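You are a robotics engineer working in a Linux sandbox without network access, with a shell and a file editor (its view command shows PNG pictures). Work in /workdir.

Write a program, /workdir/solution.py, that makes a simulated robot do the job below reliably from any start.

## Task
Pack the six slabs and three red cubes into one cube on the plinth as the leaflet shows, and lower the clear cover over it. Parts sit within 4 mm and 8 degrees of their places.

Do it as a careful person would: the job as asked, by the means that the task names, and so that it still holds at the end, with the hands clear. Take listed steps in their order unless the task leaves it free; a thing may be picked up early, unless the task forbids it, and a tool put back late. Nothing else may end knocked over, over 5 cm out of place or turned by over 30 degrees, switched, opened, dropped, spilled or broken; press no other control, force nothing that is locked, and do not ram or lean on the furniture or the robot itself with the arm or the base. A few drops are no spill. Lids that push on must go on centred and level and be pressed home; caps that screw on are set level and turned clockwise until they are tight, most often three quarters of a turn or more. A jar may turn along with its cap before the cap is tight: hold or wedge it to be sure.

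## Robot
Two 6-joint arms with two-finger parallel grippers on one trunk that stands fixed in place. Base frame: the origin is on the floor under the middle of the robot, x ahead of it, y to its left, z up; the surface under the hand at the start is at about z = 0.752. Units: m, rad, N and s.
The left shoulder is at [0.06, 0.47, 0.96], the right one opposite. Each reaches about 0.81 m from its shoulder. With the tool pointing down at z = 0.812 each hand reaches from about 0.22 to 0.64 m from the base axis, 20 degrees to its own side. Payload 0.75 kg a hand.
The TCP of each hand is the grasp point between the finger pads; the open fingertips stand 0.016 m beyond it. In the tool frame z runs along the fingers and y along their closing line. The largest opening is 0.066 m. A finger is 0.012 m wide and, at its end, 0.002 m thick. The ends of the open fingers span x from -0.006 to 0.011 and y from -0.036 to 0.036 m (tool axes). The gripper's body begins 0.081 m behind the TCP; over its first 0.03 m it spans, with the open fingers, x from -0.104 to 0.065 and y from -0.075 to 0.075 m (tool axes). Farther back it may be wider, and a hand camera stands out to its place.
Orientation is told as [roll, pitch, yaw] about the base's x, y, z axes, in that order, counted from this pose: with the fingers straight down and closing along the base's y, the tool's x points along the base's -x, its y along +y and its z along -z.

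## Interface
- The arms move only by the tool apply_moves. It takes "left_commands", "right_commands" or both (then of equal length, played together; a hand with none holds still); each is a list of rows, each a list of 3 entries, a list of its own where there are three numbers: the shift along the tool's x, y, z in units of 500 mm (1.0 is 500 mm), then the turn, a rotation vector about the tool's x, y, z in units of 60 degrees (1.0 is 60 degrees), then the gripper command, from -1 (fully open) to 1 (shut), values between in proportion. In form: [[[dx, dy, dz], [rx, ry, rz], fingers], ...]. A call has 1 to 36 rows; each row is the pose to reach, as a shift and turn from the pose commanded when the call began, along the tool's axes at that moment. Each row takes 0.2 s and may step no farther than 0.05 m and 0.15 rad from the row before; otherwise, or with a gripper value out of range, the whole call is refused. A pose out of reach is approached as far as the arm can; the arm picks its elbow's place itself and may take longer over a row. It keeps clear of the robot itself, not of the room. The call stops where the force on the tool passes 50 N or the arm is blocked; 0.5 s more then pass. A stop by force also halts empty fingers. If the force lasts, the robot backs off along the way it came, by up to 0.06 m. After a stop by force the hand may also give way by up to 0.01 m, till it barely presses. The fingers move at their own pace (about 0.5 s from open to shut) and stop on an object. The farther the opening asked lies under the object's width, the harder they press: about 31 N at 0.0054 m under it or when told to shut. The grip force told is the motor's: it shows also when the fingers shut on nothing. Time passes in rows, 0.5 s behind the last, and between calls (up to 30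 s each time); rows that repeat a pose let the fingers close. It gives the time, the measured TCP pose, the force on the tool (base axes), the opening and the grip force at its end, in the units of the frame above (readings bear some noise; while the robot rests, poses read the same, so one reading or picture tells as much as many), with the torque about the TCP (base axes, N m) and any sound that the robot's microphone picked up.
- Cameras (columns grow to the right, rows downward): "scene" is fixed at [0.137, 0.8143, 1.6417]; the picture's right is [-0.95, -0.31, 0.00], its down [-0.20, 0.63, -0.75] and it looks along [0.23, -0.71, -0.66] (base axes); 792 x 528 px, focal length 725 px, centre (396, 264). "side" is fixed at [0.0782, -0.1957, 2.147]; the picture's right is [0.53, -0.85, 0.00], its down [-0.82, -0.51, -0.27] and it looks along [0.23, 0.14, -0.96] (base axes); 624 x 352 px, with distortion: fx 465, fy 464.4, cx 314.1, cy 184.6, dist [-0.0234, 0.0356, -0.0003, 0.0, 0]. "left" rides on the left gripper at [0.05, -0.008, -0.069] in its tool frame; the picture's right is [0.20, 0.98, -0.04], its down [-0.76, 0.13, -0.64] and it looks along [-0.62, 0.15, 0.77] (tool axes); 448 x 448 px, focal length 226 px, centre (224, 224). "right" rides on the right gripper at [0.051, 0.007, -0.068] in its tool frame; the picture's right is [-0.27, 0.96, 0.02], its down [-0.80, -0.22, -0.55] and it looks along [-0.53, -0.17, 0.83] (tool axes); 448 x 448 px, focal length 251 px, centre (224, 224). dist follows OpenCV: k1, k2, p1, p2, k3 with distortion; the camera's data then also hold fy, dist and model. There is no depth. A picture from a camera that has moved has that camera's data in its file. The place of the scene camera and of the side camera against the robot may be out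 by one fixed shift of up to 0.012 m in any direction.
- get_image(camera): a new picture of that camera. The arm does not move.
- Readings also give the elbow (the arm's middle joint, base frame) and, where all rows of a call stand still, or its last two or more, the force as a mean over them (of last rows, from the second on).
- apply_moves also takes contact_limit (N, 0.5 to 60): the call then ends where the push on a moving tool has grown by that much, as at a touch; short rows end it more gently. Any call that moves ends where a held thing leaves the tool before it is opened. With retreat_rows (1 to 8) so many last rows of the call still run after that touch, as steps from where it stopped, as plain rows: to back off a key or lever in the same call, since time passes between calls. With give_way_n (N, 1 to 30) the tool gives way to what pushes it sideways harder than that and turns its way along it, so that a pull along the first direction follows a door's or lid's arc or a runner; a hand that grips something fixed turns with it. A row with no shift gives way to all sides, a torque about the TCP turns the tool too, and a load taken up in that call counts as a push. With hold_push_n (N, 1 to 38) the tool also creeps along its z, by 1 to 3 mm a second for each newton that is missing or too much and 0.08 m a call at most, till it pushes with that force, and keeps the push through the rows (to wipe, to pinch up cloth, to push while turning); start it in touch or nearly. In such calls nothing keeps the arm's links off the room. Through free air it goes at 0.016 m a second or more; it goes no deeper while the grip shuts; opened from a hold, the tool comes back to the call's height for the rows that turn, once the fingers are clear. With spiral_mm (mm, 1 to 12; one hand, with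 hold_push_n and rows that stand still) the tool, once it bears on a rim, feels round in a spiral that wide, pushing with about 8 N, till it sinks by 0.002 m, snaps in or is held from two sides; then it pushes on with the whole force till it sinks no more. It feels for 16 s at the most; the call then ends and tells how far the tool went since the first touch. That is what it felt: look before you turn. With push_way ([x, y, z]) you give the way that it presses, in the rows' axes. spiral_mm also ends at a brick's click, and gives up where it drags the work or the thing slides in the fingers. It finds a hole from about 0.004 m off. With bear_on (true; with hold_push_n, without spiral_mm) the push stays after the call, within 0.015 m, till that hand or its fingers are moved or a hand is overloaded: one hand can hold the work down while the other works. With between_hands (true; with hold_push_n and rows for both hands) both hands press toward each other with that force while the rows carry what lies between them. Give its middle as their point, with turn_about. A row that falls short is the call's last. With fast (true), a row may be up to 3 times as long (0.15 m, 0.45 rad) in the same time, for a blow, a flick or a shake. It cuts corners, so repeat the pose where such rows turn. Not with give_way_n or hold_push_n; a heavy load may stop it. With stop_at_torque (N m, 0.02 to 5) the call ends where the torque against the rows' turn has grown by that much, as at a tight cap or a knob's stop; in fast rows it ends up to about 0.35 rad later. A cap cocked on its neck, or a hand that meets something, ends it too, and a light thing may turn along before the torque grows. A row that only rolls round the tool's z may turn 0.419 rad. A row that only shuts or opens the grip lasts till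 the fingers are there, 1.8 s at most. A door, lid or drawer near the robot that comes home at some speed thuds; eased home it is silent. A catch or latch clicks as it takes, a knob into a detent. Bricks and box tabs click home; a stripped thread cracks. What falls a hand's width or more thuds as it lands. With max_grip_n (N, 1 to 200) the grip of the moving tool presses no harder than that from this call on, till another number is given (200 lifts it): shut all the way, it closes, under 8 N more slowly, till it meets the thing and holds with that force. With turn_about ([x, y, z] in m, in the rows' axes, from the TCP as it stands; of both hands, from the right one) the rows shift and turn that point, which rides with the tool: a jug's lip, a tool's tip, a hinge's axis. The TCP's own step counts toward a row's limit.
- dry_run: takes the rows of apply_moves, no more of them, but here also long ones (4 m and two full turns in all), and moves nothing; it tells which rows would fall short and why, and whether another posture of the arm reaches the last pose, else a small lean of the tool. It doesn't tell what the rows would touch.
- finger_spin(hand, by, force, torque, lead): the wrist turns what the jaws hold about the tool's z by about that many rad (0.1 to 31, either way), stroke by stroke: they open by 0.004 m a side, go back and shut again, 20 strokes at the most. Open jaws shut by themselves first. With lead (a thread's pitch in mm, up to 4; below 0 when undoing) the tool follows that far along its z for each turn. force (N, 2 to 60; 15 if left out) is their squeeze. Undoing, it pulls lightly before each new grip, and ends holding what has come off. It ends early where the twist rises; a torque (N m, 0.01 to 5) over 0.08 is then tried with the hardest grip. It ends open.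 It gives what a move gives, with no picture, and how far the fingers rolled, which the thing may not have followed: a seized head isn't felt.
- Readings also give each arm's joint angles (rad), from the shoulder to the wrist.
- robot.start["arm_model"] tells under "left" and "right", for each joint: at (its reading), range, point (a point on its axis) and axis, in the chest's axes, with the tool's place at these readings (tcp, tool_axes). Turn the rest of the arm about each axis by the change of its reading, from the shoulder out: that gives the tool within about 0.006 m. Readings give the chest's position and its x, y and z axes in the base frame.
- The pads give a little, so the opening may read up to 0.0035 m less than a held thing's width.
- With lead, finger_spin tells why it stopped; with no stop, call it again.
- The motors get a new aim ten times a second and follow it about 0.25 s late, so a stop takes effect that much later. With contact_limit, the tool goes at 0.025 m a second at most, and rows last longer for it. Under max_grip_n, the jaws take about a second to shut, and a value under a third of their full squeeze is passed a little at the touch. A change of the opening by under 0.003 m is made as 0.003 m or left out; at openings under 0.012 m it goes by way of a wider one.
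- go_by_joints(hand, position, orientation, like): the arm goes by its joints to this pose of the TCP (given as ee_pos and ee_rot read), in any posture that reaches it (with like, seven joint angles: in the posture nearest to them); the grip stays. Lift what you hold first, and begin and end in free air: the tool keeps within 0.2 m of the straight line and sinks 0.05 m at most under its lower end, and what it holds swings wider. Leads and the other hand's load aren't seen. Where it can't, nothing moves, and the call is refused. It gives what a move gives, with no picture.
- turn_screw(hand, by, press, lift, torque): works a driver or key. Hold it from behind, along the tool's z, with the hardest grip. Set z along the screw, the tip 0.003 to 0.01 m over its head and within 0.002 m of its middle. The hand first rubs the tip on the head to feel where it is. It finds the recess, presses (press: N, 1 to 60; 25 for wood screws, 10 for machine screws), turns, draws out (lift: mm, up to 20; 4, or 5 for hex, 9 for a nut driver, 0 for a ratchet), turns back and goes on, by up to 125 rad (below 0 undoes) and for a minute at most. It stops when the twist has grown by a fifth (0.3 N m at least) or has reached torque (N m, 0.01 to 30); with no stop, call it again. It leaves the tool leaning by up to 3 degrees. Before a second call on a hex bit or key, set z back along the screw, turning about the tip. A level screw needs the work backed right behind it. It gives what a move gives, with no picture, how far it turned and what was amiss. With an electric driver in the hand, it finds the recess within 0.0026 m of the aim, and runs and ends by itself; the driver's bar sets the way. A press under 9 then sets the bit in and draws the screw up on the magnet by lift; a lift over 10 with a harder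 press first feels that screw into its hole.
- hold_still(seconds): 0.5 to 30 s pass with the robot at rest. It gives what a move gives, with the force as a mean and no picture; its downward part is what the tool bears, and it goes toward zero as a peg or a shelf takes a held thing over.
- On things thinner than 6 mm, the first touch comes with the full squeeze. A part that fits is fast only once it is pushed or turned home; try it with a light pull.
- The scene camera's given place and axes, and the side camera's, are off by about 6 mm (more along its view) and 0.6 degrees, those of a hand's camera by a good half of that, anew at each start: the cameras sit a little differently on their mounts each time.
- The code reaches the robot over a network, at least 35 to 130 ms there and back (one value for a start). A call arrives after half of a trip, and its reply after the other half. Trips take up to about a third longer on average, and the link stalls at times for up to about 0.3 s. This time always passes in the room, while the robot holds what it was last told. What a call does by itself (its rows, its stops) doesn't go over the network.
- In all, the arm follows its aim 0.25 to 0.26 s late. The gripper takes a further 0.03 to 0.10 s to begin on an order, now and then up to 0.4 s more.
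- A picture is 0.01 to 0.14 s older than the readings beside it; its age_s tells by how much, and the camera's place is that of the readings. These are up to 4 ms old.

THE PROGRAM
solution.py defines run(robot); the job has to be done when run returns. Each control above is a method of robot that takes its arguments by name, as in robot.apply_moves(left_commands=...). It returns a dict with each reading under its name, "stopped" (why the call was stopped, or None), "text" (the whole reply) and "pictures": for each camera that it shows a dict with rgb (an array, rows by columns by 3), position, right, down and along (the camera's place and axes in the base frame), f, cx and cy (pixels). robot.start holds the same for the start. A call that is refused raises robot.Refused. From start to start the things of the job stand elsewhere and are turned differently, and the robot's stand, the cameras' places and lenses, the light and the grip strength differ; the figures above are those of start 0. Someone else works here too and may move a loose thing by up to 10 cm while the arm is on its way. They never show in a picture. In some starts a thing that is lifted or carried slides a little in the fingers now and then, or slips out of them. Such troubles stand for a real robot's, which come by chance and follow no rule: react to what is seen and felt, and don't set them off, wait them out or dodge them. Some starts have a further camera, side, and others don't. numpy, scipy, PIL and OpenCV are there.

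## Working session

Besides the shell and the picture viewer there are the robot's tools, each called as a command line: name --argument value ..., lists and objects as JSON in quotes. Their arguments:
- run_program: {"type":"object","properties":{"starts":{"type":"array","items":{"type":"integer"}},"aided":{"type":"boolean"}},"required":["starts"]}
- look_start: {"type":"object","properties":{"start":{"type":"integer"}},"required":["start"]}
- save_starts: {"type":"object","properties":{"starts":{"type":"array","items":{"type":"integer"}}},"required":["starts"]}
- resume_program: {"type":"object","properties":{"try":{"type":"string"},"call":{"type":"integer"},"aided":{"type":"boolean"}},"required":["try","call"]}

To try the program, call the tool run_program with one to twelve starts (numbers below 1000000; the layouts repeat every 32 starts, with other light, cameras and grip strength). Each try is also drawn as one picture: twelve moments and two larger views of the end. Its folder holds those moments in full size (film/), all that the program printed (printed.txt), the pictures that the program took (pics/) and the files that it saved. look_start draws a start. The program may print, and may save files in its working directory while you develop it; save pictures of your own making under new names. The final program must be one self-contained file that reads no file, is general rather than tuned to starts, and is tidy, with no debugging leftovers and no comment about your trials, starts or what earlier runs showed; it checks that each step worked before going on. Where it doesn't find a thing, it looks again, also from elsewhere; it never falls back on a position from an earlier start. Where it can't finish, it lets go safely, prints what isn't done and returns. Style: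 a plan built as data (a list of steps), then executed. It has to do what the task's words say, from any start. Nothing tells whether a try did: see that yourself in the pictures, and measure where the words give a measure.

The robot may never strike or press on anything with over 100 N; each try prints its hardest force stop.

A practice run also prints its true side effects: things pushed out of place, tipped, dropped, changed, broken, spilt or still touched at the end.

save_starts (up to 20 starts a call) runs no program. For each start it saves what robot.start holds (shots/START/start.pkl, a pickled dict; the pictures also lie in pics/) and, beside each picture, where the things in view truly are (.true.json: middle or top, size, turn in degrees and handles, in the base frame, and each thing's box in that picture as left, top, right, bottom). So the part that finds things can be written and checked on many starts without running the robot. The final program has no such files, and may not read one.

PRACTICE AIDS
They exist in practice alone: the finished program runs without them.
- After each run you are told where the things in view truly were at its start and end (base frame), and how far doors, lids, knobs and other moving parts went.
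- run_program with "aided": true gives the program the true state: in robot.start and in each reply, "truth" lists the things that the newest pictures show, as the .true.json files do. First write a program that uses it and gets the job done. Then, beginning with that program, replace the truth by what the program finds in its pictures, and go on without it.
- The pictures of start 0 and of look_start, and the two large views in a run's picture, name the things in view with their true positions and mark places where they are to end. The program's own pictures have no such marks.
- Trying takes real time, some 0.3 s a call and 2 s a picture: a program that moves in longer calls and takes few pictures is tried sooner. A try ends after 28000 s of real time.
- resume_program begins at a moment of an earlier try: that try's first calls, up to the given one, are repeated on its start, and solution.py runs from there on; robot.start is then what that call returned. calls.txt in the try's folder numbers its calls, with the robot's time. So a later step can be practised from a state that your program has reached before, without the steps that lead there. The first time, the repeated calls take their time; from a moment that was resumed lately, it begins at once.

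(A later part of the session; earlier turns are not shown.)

run_program --starts '[0,1,2,3,4,5]' --aided true

```text
start 0: the program ran to its end; ended at 625 s after 443 calls; force stops 0; side effects: none; picture: runs/009_start0/film.png
truly, at the start (base frame, m): cube puzzle plinth middle [0.483, -0.007, 0.764], turned -95.0 degrees; cream slab middle [0.491, -0.121, 0.773], turned -77.0 degrees; red cube middle [0.435, 0.195, 0.775], turned 65.0 degrees; red cube middle [0.431, 0.13, 0.775], turned -50.0 degrees; green slab middle [0.608, 0.157, 0.787], turned -92.0 degrees; blue slab middle [0.505, 0.229, 0.787], turned 69.0 degrees; cream slab middle [0.424, -0.233, 0.775], turned 77.0 degrees; green slab middle [0.591, 0.075, 0.787], turned 173.0 degrees; blue slab middle [0.434, 0.257, 0.787], turned 52.0 degrees; red cube middle [0.607, 0.213, 0.775], turned 166.0 degrees; clear cover middle [0.519, -0.256, 0.815], turned 85.0 degrees; yellow square middle [0.471, 0.678, 0.757], turned -52.0 degrees; purple small triangle middle [0.475, 0.753, 0.757], turned -12.0 degrees; purple parts board middle [0.485, -0.215, 0.758], turned -92.0 degrees; teal small triangle middle [0.471, 0.603, 0.766], turned -82.0 degrees; blue large triangle middle [0.58, 0.761, 0.757], turned -89.0 degrees
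truly, at the end (base frame, m): cube puzzle plinth middle [0.346, 0.005, 0.764], turned -94.0 degrees; cream slab middle [0.333, 0.019, 0.834], turned -94.0 degrees; red cube middle [0.346, 0.005, 0.809], turned -95.0 degrees; red cube middle [0.32, -0.018, 0.785], turned 86.0 degrees; green slab middle [0.361, 0.029, 0.797], turned 176.0 degrees; blue slab middle [0.371, -0.018, 0.822], turned 177.0 degrees; cream slab middle [0.357, -0.009, 0.785], turned -94.0 degrees; green slab middle [0.333, -0.018, 0.822], turned 175.0 degrees; blue slab middle [0.323, 0.02, 0.797], turned 176.0 degrees; red cube middle [0.374, 0.028, 0.834], turned 175.0 degrees; clear cover middle [0.519, -0.256, 0.815], turned 85.0 degrees; small corner cube piece middle [0.473, 0.406, 0.763], turned -59.0 degrees; zigzag cube piece middle [0.488, 0.51, 0.763], turned -148.0 degrees; ell-shaped cube piece middle [0.505, 0.33, 0.763], turned -46.0 degrees; cherry puzzle frame middle [0.555, -0.409, 0.789], turned -8.0 degrees; teal small triangle middle [0.471, 0.603, 0.766], turned -82.0 degrees
done 170 Not done: pack the blue part at cell (2, 0, 1); square up the cube; push the plinth back to where it stood; lower the cover over the cube

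start 1: the program ran to its end; ended at 548 s after 411 calls; force stops 0; side effects: none; picture: runs/009_start1/film.png
truly, at the start (base frame, m): cube puzzle plinth middle [0.482, -0.02, 0.761], turned 168.0 degrees; cream slab middle [0.437, -0.171, 0.772], turned -108.0 degrees; red cube middle [0.417, 0.141, 0.772], turned 27.0 degrees; red cube middle [0.392, 0.18, 0.761], turned -53.0 degrees; green slab middle [0.448, 0.209, 0.784], turned -40.0 degrees; blue slab middle [0.581, 0.243, 0.784], turned -143.0 degrees; cream slab middle [0.368, -0.283, 0.766], turned 136.0 degrees; green slab middle [0.551, 0.199, 0.784], turned 154.0 degrees; blue slab middle [0.502, 0.175, 0.784], turned -95.0 degrees; red cube middle [0.487, 0.105, 0.772], turned -83.0 degrees; clear cover middle [0.505, -0.207, 0.809], turned -109.0 degrees; purple parts board middle [0.487, -0.207, 0.755], turned -112.0 degrees; cherry puzzle frame middle [0.511, -0.398, 0.784], turned -9.0 degrees; upper cherry bar middle [0.511, -0.402, 0.773], turned 36.0 degrees; lower cherry bar middle [0.51, -0.402, 0.773], turned -54.0 degrees; purple parts board middle [0.503, 0.175, 0.755], turned -99.0 degrees
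truly, at the end (base frame, m): cube puzzle plinth middle [0.346, -0.006, 0.761], turned 169.0 degrees; cream slab middle [0.355, -0.02, 0.78], turned 78.0 degrees; red cube middle [0.346, -0.006, 0.803], turned -102.0 degrees; red cube middle [0.373, 0.012, 0.826], turned -13.0 degrees; green slab middle [0.331, -0.027, 0.815], turned 168.0 degrees; blue slab middle [0.325, 0.011, 0.792], turned 169.0 degrees; cream slab middle [0.336, 0.008, 0.826], turned -101.0 degrees; green slab middle [0.362, 0.015, 0.792], turned 169.0 degrees; blue slab middle [0.366, -0.031, 0.815], turned -12.0 degrees; red cube middle [0.319, -0.024, 0.78], turned 79.0 degrees; clear cover middle [0.505, -0.207, 0.809], turned -109.0 degrees; small corner cube piece middle [0.445, 0.427, 0.759], turned -122.0 degrees; ell-shaped cube piece middle [0.454, 0.342, 0.769], turned -116.0 degrees; zigzag cube piece middle [0.457, 0.513, 0.759], turned -94.0 degrees; cherry puzzle frame middle [0.511, -0.398, 0.784], turned -9.0 degrees; code card middle [0.439, -0.556, 0.75], turned -84.0 degrees
truly, parts that move: sliding lid of the secret box slides from 0 (shut) to 66 (open) mm: 0 at the start, 0 to 0 on the way, 0 at the end
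done 158 Not done: pack the blue part at cell (2, 0, 1); square up the cube; push the plinth back to where it stood; lower the cover over the cube

start 2: the program ran to its end; ended at 740 s after 558 calls; force stops 0; side effects: none; picture: runs/009_start2/film.png
truly, at the start (base frame, m): cube puzzle plinth middle [0.392, 0.046, 0.769], turned -13.0 degrees; cream slab middle [0.398, -0.078, 0.78], turned 71.0 degrees; red cube middle [0.604, 0.28, 0.78], turned -28.0 degrees; red cube middle [0.384, 0.201, 0.769], turned 19.0 degrees; green slab middle [0.532, 0.211, 0.791], turned 10.0 degrees; blue slab middle [0.454, 0.225, 0.791], turned -22.0 degrees; cream slab middle [0.414, -0.226, 0.78], turned -6.0 degrees; green slab middle [0.602, 0.208, 0.791], turned -127.0 degrees; blue slab middle [0.452, 0.293, 0.791], turned 157.0 degrees; red cube middle [0.427, 0.147, 0.78], turned -172.0 degrees; clear cover middle [0.509, -0.189, 0.817], turned -141.0 degrees; purple parts board middle [0.427, -0.146, 0.763], turned -58.0 degrees; purple parts board middle [0.514, 0.221, 0.763], turned -99.0 degrees; ell-shaped cube piece middle [0.472, 0.389, 0.768], turned -72.0 degrees; cherry puzzle frame middle [0.503, -0.35, 0.795], turned -11.0 degrees; upper cherry bar middle [0.502, -0.354, 0.782], turned 34.0 degrees
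truly, at the end (base frame, m): cube puzzle plinth middle [0.374, 0.039, 0.769], turned -12.0 degrees; cream slab middle [0.382, 0.024, 0.789], turned 168.0 degrees; red cube middle [0.4, 0.056, 0.836], turned -12.0 degrees; red cube middle [0.373, 0.038, 0.813], turned 179.0 degrees; green slab middle [0.389, 0.059, 0.801], turned -12.0 degrees; blue slab middle [0.352, 0.054, 0.801], turned 168.0 degrees; cream slab middle [0.363, 0.05, 0.836], turned 169.0 degrees; green slab middle [0.356, 0.015, 0.824], turned 169.0 degrees; blue slab middle [0.393, 0.02, 0.824], turned -12.0 degrees; red cube middle [0.345, 0.02, 0.789], turned -12.0 degrees; clear cover middle [0.371, 0.037, 0.831], turned -101.0 degrees; small corner cube piece middle [0.452, 0.472, 0.778], turned -135.0 degrees; code card middle [0.424, -0.506, 0.759], turned -87.0 degrees; ell-shaped cube piece middle [0.472, 0.389, 0.768], turned -72.0 degrees; cherry puzzle frame middle [0.503, -0.35, 0.795], turned -11.0 degrees; upper cherry bar middle [0.502, -0.354, 0.782], turned 34.0 degrees
truly, parts that move: sliding lid of the secret box slides from 0 (shut) to 68 (open) mm: 0 at the start, 0 to 0 on the way, 0 at the end
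done 215 The cube is packed and covered.

start 3: the program ran to its end; ended at 596 s after 435 calls; force stops 0; side effects: none; picture: runs/009_start3/film.png
truly, at the start (base frame, m): cube puzzle plinth middle [0.408, -0.04, 0.754], turned -165.0 degrees; cream slab middle [0.432, -0.18, 0.765], turned 8.0 degrees; red cube middle [0.469, 0.046, 0.754], turned 148.0 degrees; red cube middle [0.427, 0.2, 0.765], turned 101.0 degrees; green slab middle [0.486, 0.16, 0.777], turned -165.0 degrees; blue slab middle [0.478, 0.215, 0.777], turned 15.0 degrees; cream slab middle [0.406, -0.259, 0.765], turned -58.0 degrees; green slab middle [0.582, 0.136, 0.777], turned 151.0 degrees; blue slab middle [0.561, 0.212, 0.777], turned -119.0 degrees; red cube middle [0.526, 0.119, 0.765], turned -152.0 degrees; clear cover middle [0.539, -0.259, 0.805], turned 39.0 degrees; purple parts board middle [0.475, -0.223, 0.747], turned -94.0 degrees; purple parts board middle [0.506, 0.161, 0.747], turned -88.0 degrees; ell-shaped cube piece middle [0.464, 0.307, 0.751], turned -85.0 degrees; cherry puzzle frame middle [0.547, -0.424, 0.778], turned -7.0 degrees; upper cherry bar middle [0.547, -0.428, 0.766], turned 38.0 degrees
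truly, at the end (base frame, m): cube puzzle plinth middle [0.335, 0.008, 0.754], turned -165.0 degrees; cream slab middle [0.35, -0.001, 0.775], turned -165.0 degrees; red cube middle [0.334, 0.008, 0.8], turned 105.0 degrees; red cube middle [0.317, -0.023, 0.775], turned -75.0 degrees; green slab middle [0.341, 0.036, 0.787], turned 15.0 degrees; blue slab middle [0.365, -0.008, 0.812], turned -164.0 degrees; cream slab middle [0.318, 0.016, 0.825], turned 15.0 degrees; green slab middle [0.328, -0.02, 0.812], turned 15.0 degrees; blue slab middle [0.307, 0.013, 0.787], turned 15.0 degrees; red cube middle [0.353, 0.039, 0.825], turned -76.0 degrees; clear cover middle [0.539, -0.259, 0.805], turned 39.0 degrees; small corner cube piece middle [0.442, 0.385, 0.751], turned -83.0 degrees; ell-shaped cube piece middle [0.464, 0.307, 0.751], turned -85.0 degrees; cherry puzzle frame middle [0.547, -0.424, 0.778], turned -7.0 degrees; teal small triangle middle [0.442, 0.585, 0.745], turned -81.0 degrees; upper cherry bar middle [0.547, -0.428, 0.766], turned 38.0 degrees
done 166 Not done: pack the blue part at cell (2, 0, 1); push the plinth back to where it stood; lower the cover over the cube

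start 4: the program ran to its end; ended at 382 s after 263 calls; force stops 0; side effects: none; picture: runs/009_start4/film.png
truly, at the start (base frame, m): cube puzzle plinth middle [0.454, 0.068, 0.755], turned 67.0 degrees; cream slab middle [0.422, -0.088, 0.765], turned 50.0 degrees; red cube middle [0.553, 0.284, 0.765], turned 8.0 degrees; red cube middle [0.492, 0.312, 0.765], turned 74.0 degrees; green slab middle [0.595, 0.271, 0.777], turned 105.0 degrees; blue slab middle [0.415, 0.254, 0.777], turned -3.0 degrees; cream slab middle [0.467, -0.157, 0.765], turned -117.0 degrees; green slab middle [0.596, 0.182, 0.777], turned -75.0 degrees; blue slab middle [0.509, 0.261, 0.777], turned -170.0 degrees; red cube middle [0.415, 0.199, 0.765], turned -65.0 degrees; clear cover middle [0.566, -0.164, 0.803], turned 97.0 degrees; ell-shaped cube piece middle [0.454, 0.403, 0.754], turned -58.0 degrees; purple parts board middle [0.51, 0.239, 0.748], turned -103.0 degrees; left-screw cube piece middle [0.549, 0.366, 0.765], turned 22.0 degrees; small corner cube piece middle [0.421, 0.485, 0.754], turned -70.0 degrees; three-way cube piece middle [0.618, 0.427, 0.765], turned -116.0 degrees
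truly, at the end (base frame, m): cube puzzle plinth middle [0.328, 0.022, 0.755], turned 68.0 degrees; cream slab middle [0.343, -0.297, 0.755], turned -89.0 degrees; red cube middle [0.553, 0.284, 0.765], turned 8.0 degrees; red cube middle [0.492, 0.312, 0.765], turned 74.0 degrees; green slab middle [0.595, 0.271, 0.777], turned 105.0 degrees; blue slab middle [0.415, 0.254, 0.777], turned -3.0 degrees; cream slab middle [0.312, -0.122, 0.755], turned 90.0 degrees; green slab middle [0.596, 0.182, 0.777], turned -75.0 degrees; blue slab middle [0.509, 0.261, 0.777], turned -170.0 degrees; red cube middle [0.415, 0.199, 0.765], turned -65.0 degrees; clear cover middle [0.566, -0.164, 0.803], turned 97.0 degrees; small corner cube piece middle [0.421, 0.485, 0.754], turned -70.0 degrees; ell-shaped cube piece middle [0.454, 0.403, 0.754], turned -58.0 degrees; zigzag cube piece middle [0.433, 0.577, 0.754], turned -104.0 degrees; code card middle [0.515, -0.491, 0.745], turned -80.0 degrees; left-screw cube piece middle [0.549, 0.366, 0.765], turned 22.0 degrees
truly, parts that move: timer dial turns from 0 (shut) to 355 (open) degrees: 0 at the start, 0 to 0 on the way, 0 at the end
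done 95 Not done: pack the cream part at cell (1, 0, 0); pack the red part at cell (0, 0, 0); pack the red part at cell (1, 1, 1); pack the green part at cell

start 5: the program ran to its end; ended at 532 s after 384 calls; force stops 0; side effects: the hand isn't clear of cube flat1; picture: runs/009_start5/film.png
truly, at the start (base frame, m): cube puzzle plinth middle [0.492, -0.054, 0.755], turned -13.0 degrees; cream slab middle [0.387, -0.199, 0.766], turned 81.0 degrees; red cube middle [0.387, 0.15, 0.766], turned -161.0 degrees; red cube middle [0.369, 0.097, 0.766], turned -58.0 degrees; green slab middle [0.553, 0.114, 0.777], turned 53.0 degrees; blue slab middle [0.455, 0.183, 0.777], turned -67.0 degrees; cream slab middle [0.387, -0.29, 0.766], turned 117.0 degrees; green slab middle [0.524, 0.042, 0.777], turned -24.0 degrees; blue slab middle [0.451, 0.123, 0.777], turned 5.0 degrees; red cube middle [0.452, 0.064, 0.766], turned 131.0 degrees; clear cover middle [0.511, -0.191, 0.803], turned 124.0 degrees; purple parts board middle [0.468, 0.116, 0.749], turned -101.0 degrees; ell-shaped cube piece middle [0.42, 0.288, 0.763], turned -98.0 degrees; left-screw cube piece middle [0.492, 0.269, 0.762], turned 161.0 degrees; purple parts board middle [0.464, -0.238, 0.749], turned -91.0 degrees; small corner cube piece middle [0.38, 0.379, 0.753], turned -103.0 degrees
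truly, at the end (base frame, m): cube puzzle plinth middle [0.316, -0.014, 0.755], turned -16.0 degrees; cream slab middle [0.324, -0.029, 0.774], turned -106.0 degrees; red cube middle [0.419, 0.09, 0.766], turned -156.0 degrees; red cube middle [0.289, -0.031, 0.774], turned 74.0 degrees; green slab middle [0.334, 0.004, 0.787], turned -17.0 degrees; blue slab middle [0.298, 0.002, 0.785], turned 164.0 degrees; cream slab middle [0.307, 0.312, 0.755], turned -81.0 degrees; green slab middle [0.524, 0.042, 0.777], turned -24.0 degrees; blue slab middle [0.451, 0.123, 0.777], turned 5.0 degrees; red cube middle [0.316, -0.019, 0.797], turned -106.0 degrees; clear cover middle [0.511, -0.191, 0.803], turned 124.0 degrees; small corner cube piece middle [0.38, 0.379, 0.753], turned -103.0 degrees; ell-shaped cube piece middle [0.42, 0.288, 0.763], turned -98.0 degrees; zigzag cube piece middle [0.392, 0.443, 0.754], turned -45.0 degrees; left-screw cube piece middle [0.492, 0.269, 0.762], turned 161.0 degrees; tee-shaped cube piece middle [0.471, 0.472, 0.754], turned -34.0 degrees
done 141 Not done: pack the green part at cell (1, 2, 0); pack the cream part at cell (0, 1, 2); pack the green part at cell (0, 0, 1); pack the blue part at c
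```

```bash
cd /workdir && cat dev/sum.py; for s in 0 1 3; do echo "=== $s"; grep -E "STEP|SEEN|TRUE|Setback|shove|no grip|route" runs/009_start$s/trace.txt | tail -32 | cut -c1-330; done
```

```text
# sum.py RUN [from_pic [to_pic]] : trace without the picture lines
import sys,re
lo=int(sys.argv[2]) if len(sys.argv)>2 else 0; hi=int(sys.argv[3]) if len(sys.argv)>3 else 1e9
n=0
for l in open(f'/workdir/runs/{sys.argv[1]}/trace.txt'):
    m=re.match(r'\s+#(\d+)',l)
    if m: n=int(m[1]); continue
    if not lo<=n<=hi or l.strip().startswith(('miss','calib')): continue
    l=l.rstrip().replace('pack the ','').replace(' part at cell','')
    print((f'#{n} ' if not l.startswith(' ') else '')+l[:260])
=== 0
STEP pack the green part at cell (0, 0, 1) call 297 k 1.024
  no grip
STEP pack the green part at cell (0, 0, 1) call 327 k 1.025
  SEEN [342.4 3.8] cr[0.5 -0.6 0.7] y0 t0 re[0.8 -0.5 0.4] y-0 t0 re[0.3 -0.4 0.5] y-0 t1 gr[0.6 -0.4 0.2] y0 t0 bl[1.0 -0.6 0.1] y-0 t0 cr[-0.4 0.8 0.3] y-0 t0 gr[2.4 0.2 0.2] y-1 t0
  TRUE [346.0 5.0] cr[0.5 1.2 0.5] y0 t0 re[1.3 -0.1 0.5] y0 t0 re[0.9 1.1 -0.1] y-1 t0 gr[1.0 0.4 0.2] y0 t0 bl[0.6 1.1 0.2] y-1 t0 cr[0.3 1.9 0.3] y0 t0 gr[2.9 0.9 0.6] y-1 t0
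STEP pack the blue part at cell (2, 0, 1) call 369 k 1.025
  SEEN [342.0 3.3] cr[0.3 -0.4 0.7] y0 t0 re[0.7 -0.4 0.5] y0 t0 re[0.2 -0.3 0.5] y-0 t1 gr[0.3 0.1 0.3] y0 t0 bl[0.9 -0.6 0.2] y-0 t0 cr[-1.9 0.5 0.4] y0 t0 gr[1.3 0.6 -0.1] y-1 t0 bl[1.2 0.5 0.1] y-0 t0
  TRUE [346.0 5.0] cr[0.5 1.2 0.5] y0 t0 re[0.3 -0.2 0.5] y0 t0 re[-0.1 1.0 -0.1] y0 t0 gr[1.0 0.4 0.2] y0 t0 bl[0.6 1.1 0.2] y0 t0 cr[-1.7 0.8 0.3] y0 t0 gr[1.9 0.8 0.6] y0 t0 bl[1.3 1.1 0.6] y0 t0
STEP pack the red part at cell (2, 2, 2) call 406 k 1.024
  SEEN [342.2 2.9] cr[0.3 -0.4 0.7] y0 t0 re[0.7 -0.4 0.5] y0 t0 re[-1.3 -0.3 0.5] y-0 t1 gr[0.3 0.2 0.3] y0 t0 bl[0.9 -0.6 0.2] y-0 t0 cr[-1.9 1.0 0.4] y0 t0 gr[1.0 0.1 0.1] y-0 t0 bl[1.7 -8.9 0.4] y2 t0 re[1.0 0.9 -0.0] y-1 t0
  TRUE [346.0 5.0] cr[-0.3 -0.9 0.5] y0 t0 re[0.2 -0.2 0.5] y0 t0 re[0.0 0.0 -0.1] y-1 t0 gr[1.0 0.4 0.2] y0 t0 bl[0.6 1.1 0.2] y0 t0 cr[-1.7 0.8 0.4] y0 t0 gr[0.9 0.7 0.6] y-1 t0 bl[2.0 -8.9 0.6] y1 t0 re[1.7 0.3 0.4] y-1 t0
STEP pack the blue part at cell (2, 0, 1) call 441 k 1.024
  no grip
  no grip
Setback in 'pack the blue part at cell (2, 0, 1)': there is no way to take the red thing
STEP pack the blue part at cell (2, 0, 1) call 441 k 1.024
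  no grip
  no grip
Setback in 'pack the blue part at cell (2, 0, 1)': there is no way to take the red thing
STEP pack the blue part at cell (2, 0, 1) call 441 k 1.024
  no grip
  no grip
Setback in 'pack the blue part at cell (2, 0, 1)': there is no way to take the red thing
STEP pack the blue part at cell (2, 0, 1) call 441 k 1.024
  no grip
  no grip
Setback in 'pack the blue part at cell (2, 0, 1)': there is no way to take the red thing
STEP pack the blue part at cell (2, 0, 1) call 441 k 1.024
  no grip
  no grip
Setback in 'pack the blue part at cell (2, 0, 1)': there is no way to take the red thing
STEP pack the blue part at cell (2, 0, 1) call 441 k 1.024
=== 1
  SEEN [347.9 -3.8] cr[0.4 -0.8 0.6] y-0 t0 re[0.7 -0.5 0.3] y-0 t0 re[0.1 -0.3 0.3] y-0 t0 gr[0.3 -0.4 0.1] y-0 t0 bl[0.1 -0.5 -0.1] y-0 t0 cr[-0.8 -2.9 0.4] y0 t0
  TRUE [346.0 -7.0] cr[0.9 -0.2 -0.4] y0 t0 re[1.4 -0.3 -0.4] y0 t0 re[0.2 -1.0 -0.7] y-1 t0 gr[0.3 -0.6 -0.0] y0 t0 bl[-0.2 -0.9 -0.0] y0 t0 cr[-0.3 -2.7 -0.9] y0 t0
STEP pack the green part at cell (0, 0, 1) call 294 k 0.969
  SEEN [347.7 -3.2] cr[0.3 -0.7 0.7] y-0 t0 re[0.7 -0.4 0.3] y-0 t0 re[0.1 -0.3 0.3] y-0 t1 gr[0.2 -0.4 0.2] y0 t0 bl[0.1 -0.4 -0.1] y-0 t0 cr[-1.8 -0.6 0.7] y-0 t0 gr[1.3 -0.4 0.2] y1 t0
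  TRUE [346.0 -6.0] cr[0.7 0.8 -0.4] y0 t0 re[0.2 0.4 -0.4] y0 t0 re[-0.2 1.0 -0.6] y-0 t0 gr[0.1 0.4 0.0] y0 t0 bl[-0.6 1.1 0.0] y0 t0 cr[-0.9 0.2 -0.9] y-0 t0 gr[1.7 0.9 -0.2] y0 t0
STEP pack the blue part at cell (2, 0, 1) call 337 k 0.968
  SEEN [347.8 -3.6] cr[0.2 -0.6 0.7] y-0 t0 re[0.7 -0.4 0.3] y-0 t0 re[0.1 -0.3 0.3] y-0 t1 gr[0.1 -0.0 0.3] y0 t0 bl[0.1 -0.4 -0.1] y-0 t0 cr[-2.4 -0.0 0.7] y0 t0 gr[0.6 -0.5 0.1] y-0 t0 bl[0.5 0.1 0.3] y-1 t0
  TRUE [346.0 -6.0] cr[-0.3 0.6 -0.4] y0 t0 re[0.2 0.4 -0.4] y0 t0 re[-0.2 1.0 -0.6] y0 t0 gr[0.1 0.4 0.0] y0 t0 bl[-0.6 1.1 0.0] y0 t0 cr[-0.9 0.2 -0.8] y0 t0 gr[0.7 0.7 -0.2] y0 t0 bl[1.2 1.1 -0.2] y0 t0
STEP pack the red part at cell (2, 2, 2) call 371 k 0.968
  SEEN [348.5 -3.8] cr[0.1 -0.5 0.7] y-0 t0 re[0.6 -0.4 0.3] y-0 t0 re[0.1 -0.3 0.3] y-0 t1 gr[-0.1 -0.0 0.3] y0 t0 bl[0.0 -0.4 -0.1] y-0 t0 cr[-1.9 0.2 0.6] y-0 t0 gr[0.3 -0.9 -0.0] y-1 t0 bl[0.0 -9.3 0.4] y-1 t0 re[-0.3 -0.3 -0.3] y-1 t0
  TRUE [346.0 -6.0] cr[-0.1 -0.4 -0.4] y-1 t0 re[0.2 0.4 -0.4] y0 t0 re[0.0 0.0 -0.6] y-1 t0 gr[0.1 0.4 0.0] y0 t0 bl[-0.6 1.1 0.0] y0 t0 cr[-0.9 0.2 -0.9] y0 t0 gr[0.9 -0.2 -0.2] y-1 t0 bl[1.2 -9.1 -0.2] y-1 t0 re[-0.2 -0.4 -0.9] y-2 t0
STEP pack the blue part at cell (2, 0, 1) call 410 k 0.969
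  no grip
  no grip
Setback in 'pack the blue part at cell (2, 0, 1)': there is no way to take the red thing
STEP pack the blue part at cell (2, 0, 1) call 410 k 0.969
  no grip
  no grip
Setback in 'pack the blue part at cell (2, 0, 1)': there is no way to take the red thing
STEP pack the blue part at cell (2, 0, 1) call 410 k 0.969
  no grip
  no grip
Setback in 'pack the blue part at cell (2, 0, 1)': there is no way to take the red thing
STEP pack the blue part at cell (2, 0, 1) call 410 k 0.969
  no grip
  no grip
Setback in 'pack the blue part at cell (2, 0, 1)': there is no way to take the red thing
STEP pack the blue part at cell (2, 0, 1) call 410 k 0.969
  no grip
  no grip
Setback in 'pack the blue part at cell (2, 0, 1)': there is no way to take the red thing
STEP pack the blue part at cell (2, 0, 1) call 410 k 0.969
=== 3
STEP pack the green part at cell (0, 0, 1) call 291 k 1.047
  no grip
STEP pack the green part at cell (0, 0, 1) call 317 k 1.047
  SEEN [333.1 5.5] cr[0.5 -0.5 0.8] y-0 t0 re[0.9 -0.5 0.3] y-0 t0 re[0.2 -0.1 0.3] y0 t0 gr[0.5 -0.3 0.4] y0 t0 bl[0.5 -0.5 0.3] y0 t0 cr[1.0 -0.9 0.7] y-0 t0 gr[1.3 -0.3 0.2] y0 t0
  TRUE [335.0 8.0] cr[0.6 -0.3 0.1] y0 t0 re[-0.3 -0.1 0.1] y0 t0 re[0.0 0.0 -0.1] y0 t0 gr[0.2 -0.6 -0.5] y-0 t0 bl[0.4 -0.8 -0.5] y-0 t0 cr[1.1 -1.2 -0.2] y-0 t0 gr[1.5 -0.9 -0.7] y-0 t0
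STEP pack the blue part at cell (2, 0, 1) call 353 k 1.047
  SEEN [332.7 6.2] cr[0.5 -0.5 0.8] y-0 t0 re[0.8 -0.5 0.3] y-0 t0 re[0.2 -0.1 0.3] y0 t0 gr[0.5 -0.2 0.3] y-0 t0 bl[0.5 -0.7 0.2] y0 t0 cr[-1.0 -1.1 0.7] y0 t0 gr[-0.7 -0.6 0.8] y0 t0 bl[-0.2 0.3 0.0] y-0 t0
  TRUE [335.0 8.0] cr[-1.4 0.3 0.1] y0 t0 re[-0.3 -0.2 0.1] y0 t0 re[-1.0 0.3 -0.1] y-1 t0 gr[0.5 0.4 -0.5] y0 t0 bl[-0.6 -0.5 -0.5] y0 t0 cr[-1.8 -0.4 -0.2] y0 t0 gr[-1.4 -0.1 -0.6] y0 t0 bl[-1.6 0.0 -0.6] y-1 t0
STEP pack the red part at cell (2, 2, 2) call 391 k 1.047
  SEEN [333.4 5.9] cr[0.3 -0.4 0.8] y-0 t0 re[0.8 -0.5 0.3] y-0 t0 re[0.1 -0.1 0.3] y0 t1 gr[0.3 -0.2 0.4] y0 t0 bl[0.5 -0.7 0.2] y0 t0 cr[-1.6 -0.7 0.7] y0 t0 gr[-1.5 -0.2 0.8] y0 t0 bl[-0.4 -10.3 0.4] y1 t0 re[-0.5 0.1 -0.4] y-0 t0
  TRUE [335.0 8.0] cr[-0.4 -0.0 0.1] y0 t0 re[-0.3 -0.1 0.1] y0 t0 re[-1.0 0.3 -0.1] y0 t0 gr[0.5 0.4 -0.5] y0 t0 bl[-0.6 -0.5 -0.5] y0 t0 cr[-1.8 -0.4 -0.2] y0 t0 gr[-1.4 -0.1 -0.7] y0 t0 bl[-0.3 -10.7 -0.7] y1 t0 re[0.3 0.1 -0.2] y-1 t0
STEP pack the blue part at cell (2, 0, 1) call 433 k 1.047
  no grip
  no grip
Setback in 'pack the blue part at cell (2, 0, 1)': there is no way to take the red thing
STEP pack the blue part at cell (2, 0, 1) call 433 k 1.047
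  no grip
  no grip
Setback in 'pack the blue part at cell (2, 0, 1)': there is no way to take the red thing
STEP pack the blue part at cell (2, 0, 1) call 433 k 1.047
  no grip
  no grip
Setback in 'pack the blue part at cell (2, 0, 1)': there is no way to take the red thing
STEP pack the blue part at cell (2, 0, 1) call 433 k 1.047
  no grip
  no grip
Setback in 'pack the blue part at cell (2, 0, 1)': there is no way to take the red thing
STEP pack the blue part at cell (2, 0, 1) call 433 k 1.047
  no grip
  no grip
Setback in 'pack the blue part at cell (2, 0, 1)': there is no way to take the red thing
STEP pack the blue part at cell (2, 0, 1) call 433 k 1.047
```

View /workdir/runs/009_start2/film.png

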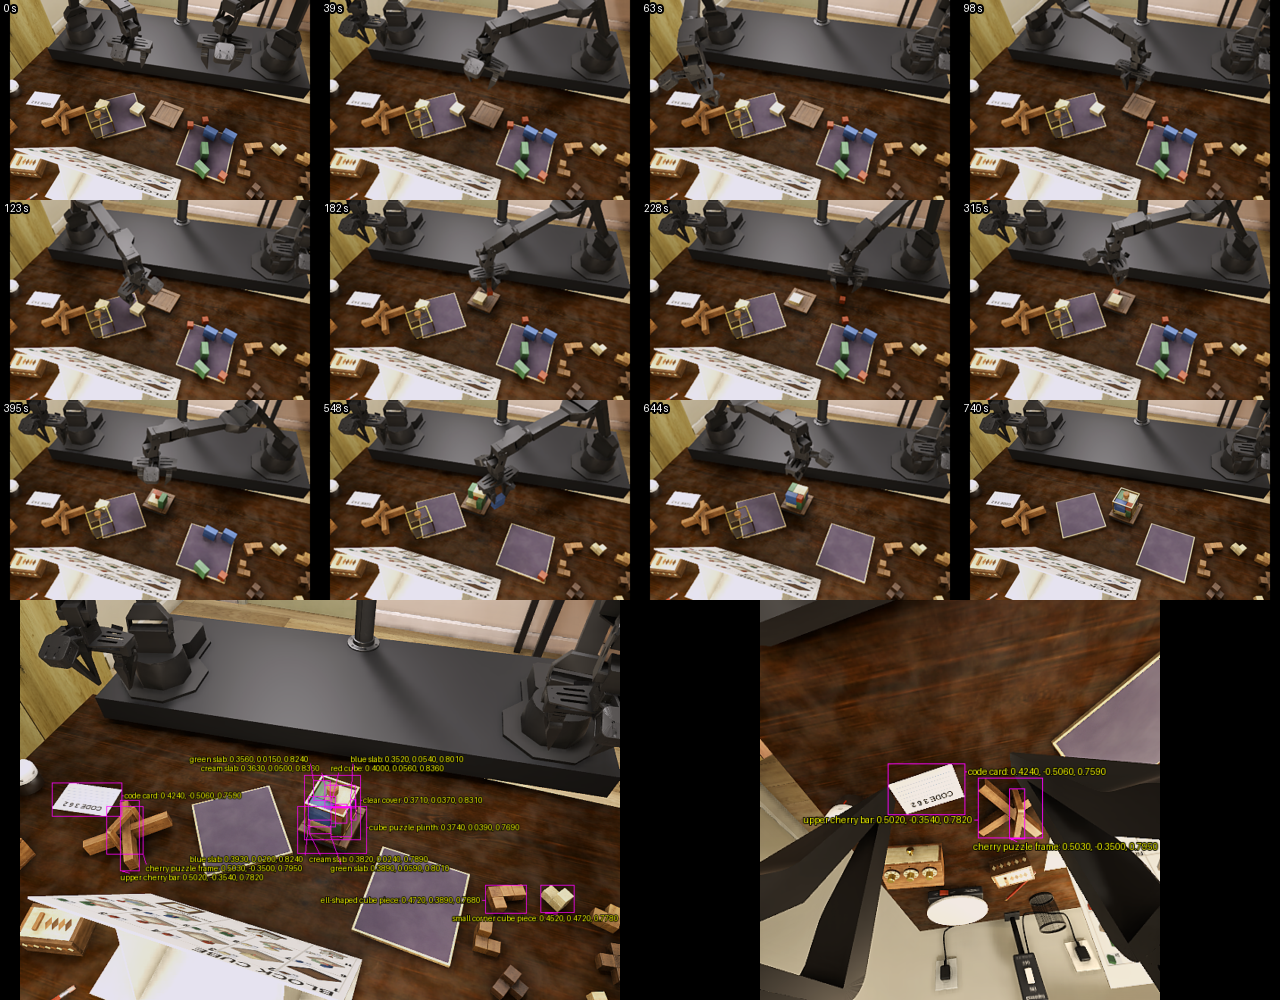

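```bash
cd /workdir && for s in 0 1 3 2; do echo "=== $s"; awk '/STEP pack the red part at cell \(2, 2, 2\)/{f=1} f{print} /TRUE/{if(f)exit}' runs/009_start$s/trace.txt | cut -c1-200; done
```

```text
=== 0
STEP pack the red part at cell (2, 2, 2) call 406 k 1.024
  grip left red [603.6 211.7 776.2] lean 10 -10 w [24.2 38.2] cost 0.3
   #156 c408 l k13 re10/9 bo2/7
   #157 c411 l k13 re10/9 bo2/4 | re10/9
      miss [-0.0 1.2 0.6] [-0.1 -0.1 -0.1]
   #158 c413 l k13 re9/9 bo1/4 | re9/9
      miss [0.4 2.2 1.2] [-0.0 -0.0 0.0]
   #159 c415 l k13 re10/9 bo1/5 | re10/9
      miss [-1.7 0.4 1.3] [-0.2 -0.1 0.0]
  gripped [24.2 23.2]
   #160 c418 l k13 bl6/9 gr3/9 pl1/9 cr5/9 re6/9 bo5/9 bo2/9
   #161 c420 l k13 bl6/9 gr3/9 pl0/9 cr5/9 re6/9 bo5/9 bo1/9
      miss [-1.2 -1.1 -1.3] [0.0 0.6 -0.1] held [7.6 -0.5 18.4] [-9.1 -0.5]
   #162 c422 l k13 bl6/9 gr3/9 pl1/9 cr5/9 re6/9 bo5/9 bo1/9
      miss [-0.1 -0.1 0.4] [0.0 0.6 -0.1] held [7.6 -0.5 18.3] [-9.2 -0.5]
   #163 c424 l k13 bl4/9 gr3/9 pl0/9 cr5/9 re5/9 bo4/9 bo1/9
      miss [0.2 -0.4 1.9] [0.1 0.3 0.2] held [7.6 -0.5 18.4] [-8.8 -0.4]
   #164 c425 l k13 bl4/9 gr3/9 pl0/9 cr5/9 re4/9 bo4/9 bo1/9
      miss [-3.8 -4.3 0.0] [0.1 0.3 0.2] held [7.6 -0.5 18.4] [-8.8 -0.4]
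   #165 c427 l k13 bl3/9 gr3/9 pl0/9 cr6/9 re4/9 bo3/9 bo1/9
      miss [-1.0 -2.4 1.3] [0.1 0.1 0.5] held [7.6 -0.5 18.4] [-8.8 -0.4]
   #166 c429 l k13 bl3/9 gr3/9 pl0/9 cr6/9 re4/9 bo3/9 bo1/9
      miss [-0.9 -2.3 1.4] [0.1 0.2 0.5] held [7.6 -0.5 18.4] [-8.7 -0.4]
   #167 c431 l k13 bl3/7 gr3/9 cr6/9 re4/9 bo3/9 bo1/9
      miss [-0.7 -0.5 1.5] [0.5 0.2 0.6] held [7.6 -0.5 18.4] [-8.7 -0.4]
   #168 c437 l k13 bl6/6 gr10/9 pl3/8 cr10/7 re6/9 bo6/9 bo1/8 | AGAIN blue 0.75/0.64>1.00/5
   #169 c439 l k13 bl7/9 gr7/9 pl2/9 co8/8 cr10/9 re7/9 bo2/9 bo7/8
   #170 c441 l k13 bl10/9 gr6/9 pl2/9 cr10/9 re10/8 bo4/9
  SEEN [342.2 2.9] cr[0.3 -0.4 0.7] y0 t0 re[0.7 -0.4 0.5] y0 t0 re[-1.3 -0.3 0.5] y-0 t1 gr[0.3 0.2 0.3] y0 t0 bl[0.9 -0.6 0.2] y-0 t0 cr[-1.9 1.0 0.4] y0 t0 gr[1.0 0.1 0.1] y-0 t0 bl[1.7 -8.9 0.4] y
  TRUE [346.0 5.0] cr[-0.3 -0.9 0.5] y0 t0 re[0.2 -0.2 0.5] y0 t0 re[0.0 0.0 -0.1] y-1 t0 gr[1.0 0.4 0.2] y0 t0 bl[0.6 1.1 0.2] y0 t0 cr[-1.7 0.8 0.4] y0 t0 gr[0.9 0.7 0.6] y-1 t0 bl[2.0 -8.9 0.6] y1 
=== 1
STEP pack the red part at cell (2, 2, 2) call 371 k 0.968
  grip left red [375.2 234.3 765.9] lean 0 0 w [22.8 36.8] cost 0.3
   #144 c374 l k13 re10/9 bo2/8
   #145 c377 l k13 re10/9 bo2/8
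      miss [-0.3 0.5 -1.7] [0.0 0.4 -0.0]
   #146 c379 l k13 re10/9 bo1/5
      miss [-0.8 0.3 -2.0] [0.2 0.5 0.1]
  gripped [22.8 21.8]
   #147 c385 l k13 bl5/7 gr3/7 pl3/8 cr1/9 cr1/9 re5/9 bo1/9 bo0/9
   #148 c387 l k13 bl5/7 gr2/7 pl3/6 cr1/9 cr0/9 re5/9 bo1/9 bo0/9 | AGAIN plinth 0.39/0.66>0.86/3
      miss [0.5 0.4 0.9] [0.1 0.2 -0.2] held [5.7 -0.8 17.7] [0.8 -0.3]
   #149 c389 l k13 bl5/8 gr1/9 pl3/6 cr1/9 cr0/9 re5/9 bo1/7 | AGAIN plinth 0.37/0.61>0.78/3
      miss [0.8 1.0 1.1] [-0.2 -0.0 0.3] held [5.7 -0.8 17.5] [0.9 -0.3]
   #150 c390 l k13 bl5/8 gr1/9 pl3/6 cr1/9 cr0/9 re5/9 bo1/7 | AGAIN plinth 0.37/0.61>0.79/3
      miss [-3.8 -2.0 -1.5] [-0.3 0.0 0.4] held [5.8 -0.8 17.4] [0.9 -0.3]
   #151 c392 l k13 bl5/8 gr1/9 pl3/6 cr1/9 cr0/9 re5/9 bo1/7 | AGAIN plinth 0.37/0.61>0.78/3
      miss [-1.5 -2.9 1.9] [-0.8 -0.3 0.4] held [5.8 -0.7 17.4] [0.9 -0.4]
   #152 c394 l k13 bl5/7 gr1/8 pl3/6 cr1/9 cr1/9 re5/9 bo1/7 | AGAIN plinth 0.37/0.63>0.89/4
      miss [-1.0 -1.6 3.8] [-0.5 -0.3 0.6] held [5.9 -0.8 17.2] [1.0 -0.4]
   #153 c396 l k13 bl5/8 gr1/9 pl3/8 cr1/9 cr1/9 re6/9 bo1/7
      miss [-1.4 -1.8 4.5] [-0.3 -0.4 0.3] held [5.8 -0.7 17.2] [1.0 -0.4]
   #154 c398 l k13 bl5/4 gr2/8 pl3/8 cr1/9 cr1/9 re5/9 bo1/7 | gr2/9 pl3/7 cr1/9 cr1/9 re5/9 bo1/7
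      miss [-0.9 1.3 4.2] [-0.2 -0.2 0.6] held [5.8 -0.7 17.2] [1.1 -0.4]
   #155 c400 l k13 bl5/5 gr3/7 pl3/7 cr1/9 cr0/9 re6/9 bo1/7 | gr3/7 pl3/6 cr1/9 cr0/9 re6/9 bo1/7 | AGAIN plinth 0.37/0.68>0.82/3
      miss [1.4 0.7 3.4] [-0.5 -1.2 1.1] held [6.0 -0.8 16.3] [1.5 -0.4]
   #156 c406 l k13 bl10/7 gr6/9 pl3/9 cr9/9 re10/9 bo1/9 bo0/5
   #157 c408 l k13 bl6/5 gr6/9 pl4/8 co1/9 cr10/9 re9/9 bo5/9 | AGAIN blue 0.69/0.59>0.93/6
   #158 c410 l k13 bl7/9 gr7/9 pl2/9 co8/9 cr10/9 re7/9 bo3/9 bo8/9
  SEEN [348.5 -3.8] cr[0.1 -0.5 0.7] y-0 t0 re[0.6 -0.4 0.3] y-0 t0 re[0.1 -0.3 0.3] y-0 t1 gr[-0.1 -0.0 0.3] y0 t0 bl[0.0 -0.4 -0.1] y-0 t0 cr[-1.9 0.2 0.6] y-0 t0 gr[0.3 -0.9 -0.0] y-1 t0 bl[0.0 -9.
  TRUE [346.0 -6.0] cr[-0.1 -0.4 -0.4] y-1 t0 re[0.2 0.4 -0.4] y0 t0 re[0.0 0.0 -0.6] y-1 t0 gr[0.1 0.4 0.0] y0 t0 bl[-0.6 1.1 0.0] y0 t0 cr[-0.9 0.2 -0.9] y0 t0 gr[0.9 -0.2 -0.2] y-1 t0 bl[1.2 -9.1 -
=== 3
STEP pack the red part at cell (2, 2, 2) call 391 k 1.047
  grip left red [523.9 116.9 763.8] lean 10 10 w [24.7 38.7] cost 0.2
   #151 c395 l k13 pl1/9 re10/9 bo6/8
   #152 c398 l k13 pl1/9 re10/9 bo4/8
      miss [0.6 -0.6 1.6] [0.0 -0.4 -0.2]
   #153 c400 l k13 re10/9 bo3/7
      miss [0.4 -0.1 1.1] [-0.0 -0.2 -0.3]
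  gripped [24.7 24.0]
   #154 c406 l k13 bl5/7 gr2/5 pl2/8 cr2/1 cr2/9 re5/8 bo0/9 bo3/9 | bl5/7 pl2/9 cr2/9 re5/8 bo0/9 bo3/9
   #155 c408 l k13 bl5/7 gr2/4 pl2/8 cr2/3 cr1/9 re5/8 bo0/9 bo2/9 | bl5/7 pl2/9 cr1/9 re5/8 bo0/9 bo2/9
      miss [1.6 -0.8 -0.1] [-0.6 -0.1 -0.1] held [1.6 -0.4 20.7] [10.2 0.3]
   #156 c410 l k13 bl4/7 gr2/4 pl3/9 cr2/3 cr1/9 re5/8 bo0/9 bo2/9 | bl4/8 pl2/9 cr1/9 re5/8 bo0/9 bo2/9
      miss [0.9 0.3 1.6] [-0.5 -0.1 -0.1] held [1.6 -0.5 20.7] [10.2 0.5]
   #157 c412 l k13 bl4/8 gr1/9 pl3/9 cr2/6 cr1/9 re5/8 bo0/9 bo2/9
      miss [0.5 1.0 -0.5] [-0.2 -0.1 0.2] held [1.5 -0.5 20.9] [10.3 0.5]
   #158 c413 l k13 bl4/8 gr1/9 pl3/7 cr2/6 cr1/9 re5/8 bo0/9 bo2/9
      miss [-2.5 -3.8 -3.1] [-0.3 0.1 0.0] held [1.5 -0.5 21.0] [10.2 0.5]
   #159 c415 l k13 bl5/8 gr1/9 pl3/7 cr2/7 cr1/9 re5/8 bo2/9
      miss [-1.4 -2.2 0.1] [0.2 0.1 -0.0] held [1.6 -0.6 20.8] [10.2 0.5]
   #160 c417 l k13 bl5/9 gr1/7 pl3/8 cr2/7 cr2/9 re5/8 bo2/9
      miss [0.2 -1.0 3.3] [0.6 0.2 0.2] held [1.6 -0.5 20.9] [10.0 0.5]
   #161 c419 l k13 bl5/9 gr1/9 pl3/9 cr2/7 cr2/9 re5/8 bo2/9
      miss [0.5 -0.9 3.7] [0.8 -0.1 0.3] held [1.5 -0.5 21.0] [10.2 0.5]
   #162 c421 l k13 bl5/9 gr2/5 pl3/9 cr2/7 cr2/9 re5/8 bo2/9 | bl5/9 pl3/9 cr2/7 cr2/9 re5/8 bo2/9
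      miss [0.9 -0.7 3.2] [0.8 -0.3 0.4] held [1.6 -0.5 20.4] [10.4 0.6]
   #163 c423 l k13 bl5/7 gr2/5 pl3/9 cr2/7 cr2/9 re5/8 bo1/9
      miss [0.9 -0.3 4.4] [0.8 -0.3 0.6] held [1.6 -0.5 20.7] [10.4 0.5]
   #164 c429 l k13 bl9/6 gr6/9 pl1/9 cr9/9 re10/9 bo3/9 | AGAIN blue 0.98/0.69>0.97/7
   #165 c431 l k13 bl7/9 gr6/9 pl2/9 cr10/9 re9/9 bo0/9 bo4/9
   #166 c433 l k13 bl7/9 gr9/9 pl2/9 co1/9 cr9/9 re7/9 bo4/9 bo3/9
  SEEN [333.4 5.9] cr[0.3 -0.4 0.8] y-0 t0 re[0.8 -0.5 0.3] y-0 t0 re[0.1 -0.1 0.3] y0 t1 gr[0.3 -0.2 0.4] y0 t0 bl[0.5 -0.7 0.2] y0 t0 cr[-1.6 -0.7 0.7] y0 t0 gr[-1.5 -0.2 0.8] y0 t0 bl[-0.4 -10.3 0.
  TRUE [335.0 8.0] cr[-0.4 -0.0 0.1] y0 t0 re[-0.3 -0.1 0.1] y0 t0 re[-1.0 0.3 -0.1] y0 t0 gr[0.5 0.4 -0.5] y0 t0 bl[-0.6 -0.5 -0.5] y0 t0 cr[-1.8 -0.4 -0.2] y0 t0 gr[-1.4 -0.1 -0.7] y0 t0 bl[-0.3 -10
=== 2
STEP pack the red part at cell (2, 2, 2) call 449 k 0.986
  grip left red [606.4 279.4 776.8] lean 10 -10 w [23.3 37.3] cost 0.3
   #175 c451 l k13 re10/9 bo3/9
   #176 c454 l k13 re10/9 bo2/8
      miss [-0.6 -0.7 2.0] [-0.1 -0.0 0.5]
   #177 c456 l k13 re10/9 bo1/6
      miss [1.4 -1.2 0.2] [-0.1 -0.1 0.3]
  gripped [23.3 22.5]
   #178 c460 l k13 bl7/9 gr4/9 gr2/7 pl1/9 cr8/9 re4/9 bo4/9 bo2/9
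   #179 c462 l k13 bl7/9 gr5/9 pl1/9 cr8/9 re4/9 bo4/9 bo2/9
      miss [-0.6 1.8 -3.9] [0.7 0.5 -0.1] held [5.2 -0.5 19.6] [-9.1 -0.4]
   #180 c464 l k13 bl7/9 gr5/9 pl1/9 cr8/9 re4/9 bo4/9 bo1/9
      miss [-0.2 0.7 0.2] [0.2 0.5 -0.4] held [5.0 -0.5 19.7] [-8.8 -0.4]
   #181 c466 l k13 bl5/9 gr4/9 cr8/9 re3/9 bo3/8 bo0/8
      miss [0.4 -1.0 0.2] [0.1 0.3 0.2] held [5.1 -0.5 19.6] [-8.8 -0.5]
   #182 c467 l k13 bl5/9 gr4/9 cr8/9 re3/9 bo3/8 bo0/7
      miss [-4.1 -4.4 -2.1] [0.1 0.2 0.2] held [5.1 -0.5 19.6] [-8.8 -0.5]
   #183 c469 l k13 bl4/9 gr4/9 cr9/9 re2/9 bo3/8
      miss [0.4 -3.2 3.9] [-0.5 -0.4 0.6] held [5.1 -0.5 19.6] [-8.9 -0.6]
   #184 c471 l k13 bl4/9 gr5/9 cr9/9 re2/9 bo3/8 bo0/7
      miss [0.9 -2.3 3.6] [-0.4 -0.3 0.8] held [5.1 -0.5 19.6] [-8.9 -0.6]
   #185 c473 l k13 bl4/7 gr5/9 cr9/8 re2/9 bo2/8 bo0/8
      miss [-0.1 0.4 3.3] [0.2 -0.1 0.8] held [5.3 -0.5 19.4] [-9.0 -0.6]
   #186 c479 l k13 bl6/6 gr9/9 pl3/9 cr10/9 re7/9 bo3/9 bo6/9 | AGAIN blue 0.74/0.66>1.00/5
   #187 c481 l k13 bl7/9 gr7/9 pl3/9 co4/9 cr10/9 re7/9 bo7/9
   #188 c483 l k13 bl9/9 gr6/8 pl4/9 cr10/9 re10/9 bo7/9
  SEEN [341.2 -8.5] cr[0.3 -0.5 0.8] y-0 t1 re[0.7 -0.6 0.2] y0 t0 re[0.4 -0.4 1.2] y-0 t0 gr[0.3 -0.4 0.5] y-0 t0 bl[-0.0 -0.5 0.0] y0 t0 cr[-0.7 -0.7 0.7] y-0 t0 gr[-1.2 -1.2 0.2] y-0 t0 bl[1.1 -6.8
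  TRUE [339.0 -8.0] cr[-0.5 -0.4 0.3] y0 t0 re[-0.6 0.1 0.3] y0 t0 re[0.2 -1.0 0.6] y18 t0 gr[0.3 -0.2 0.5] y1 t0 bl[0.4 -0.7 0.5] y0 t0 cr[-0.3 -0.8 -0.0] y0 t0 gr[-1.1 -1.0 -0.2] y0 t0 bl[1.8 -6.0 -
```

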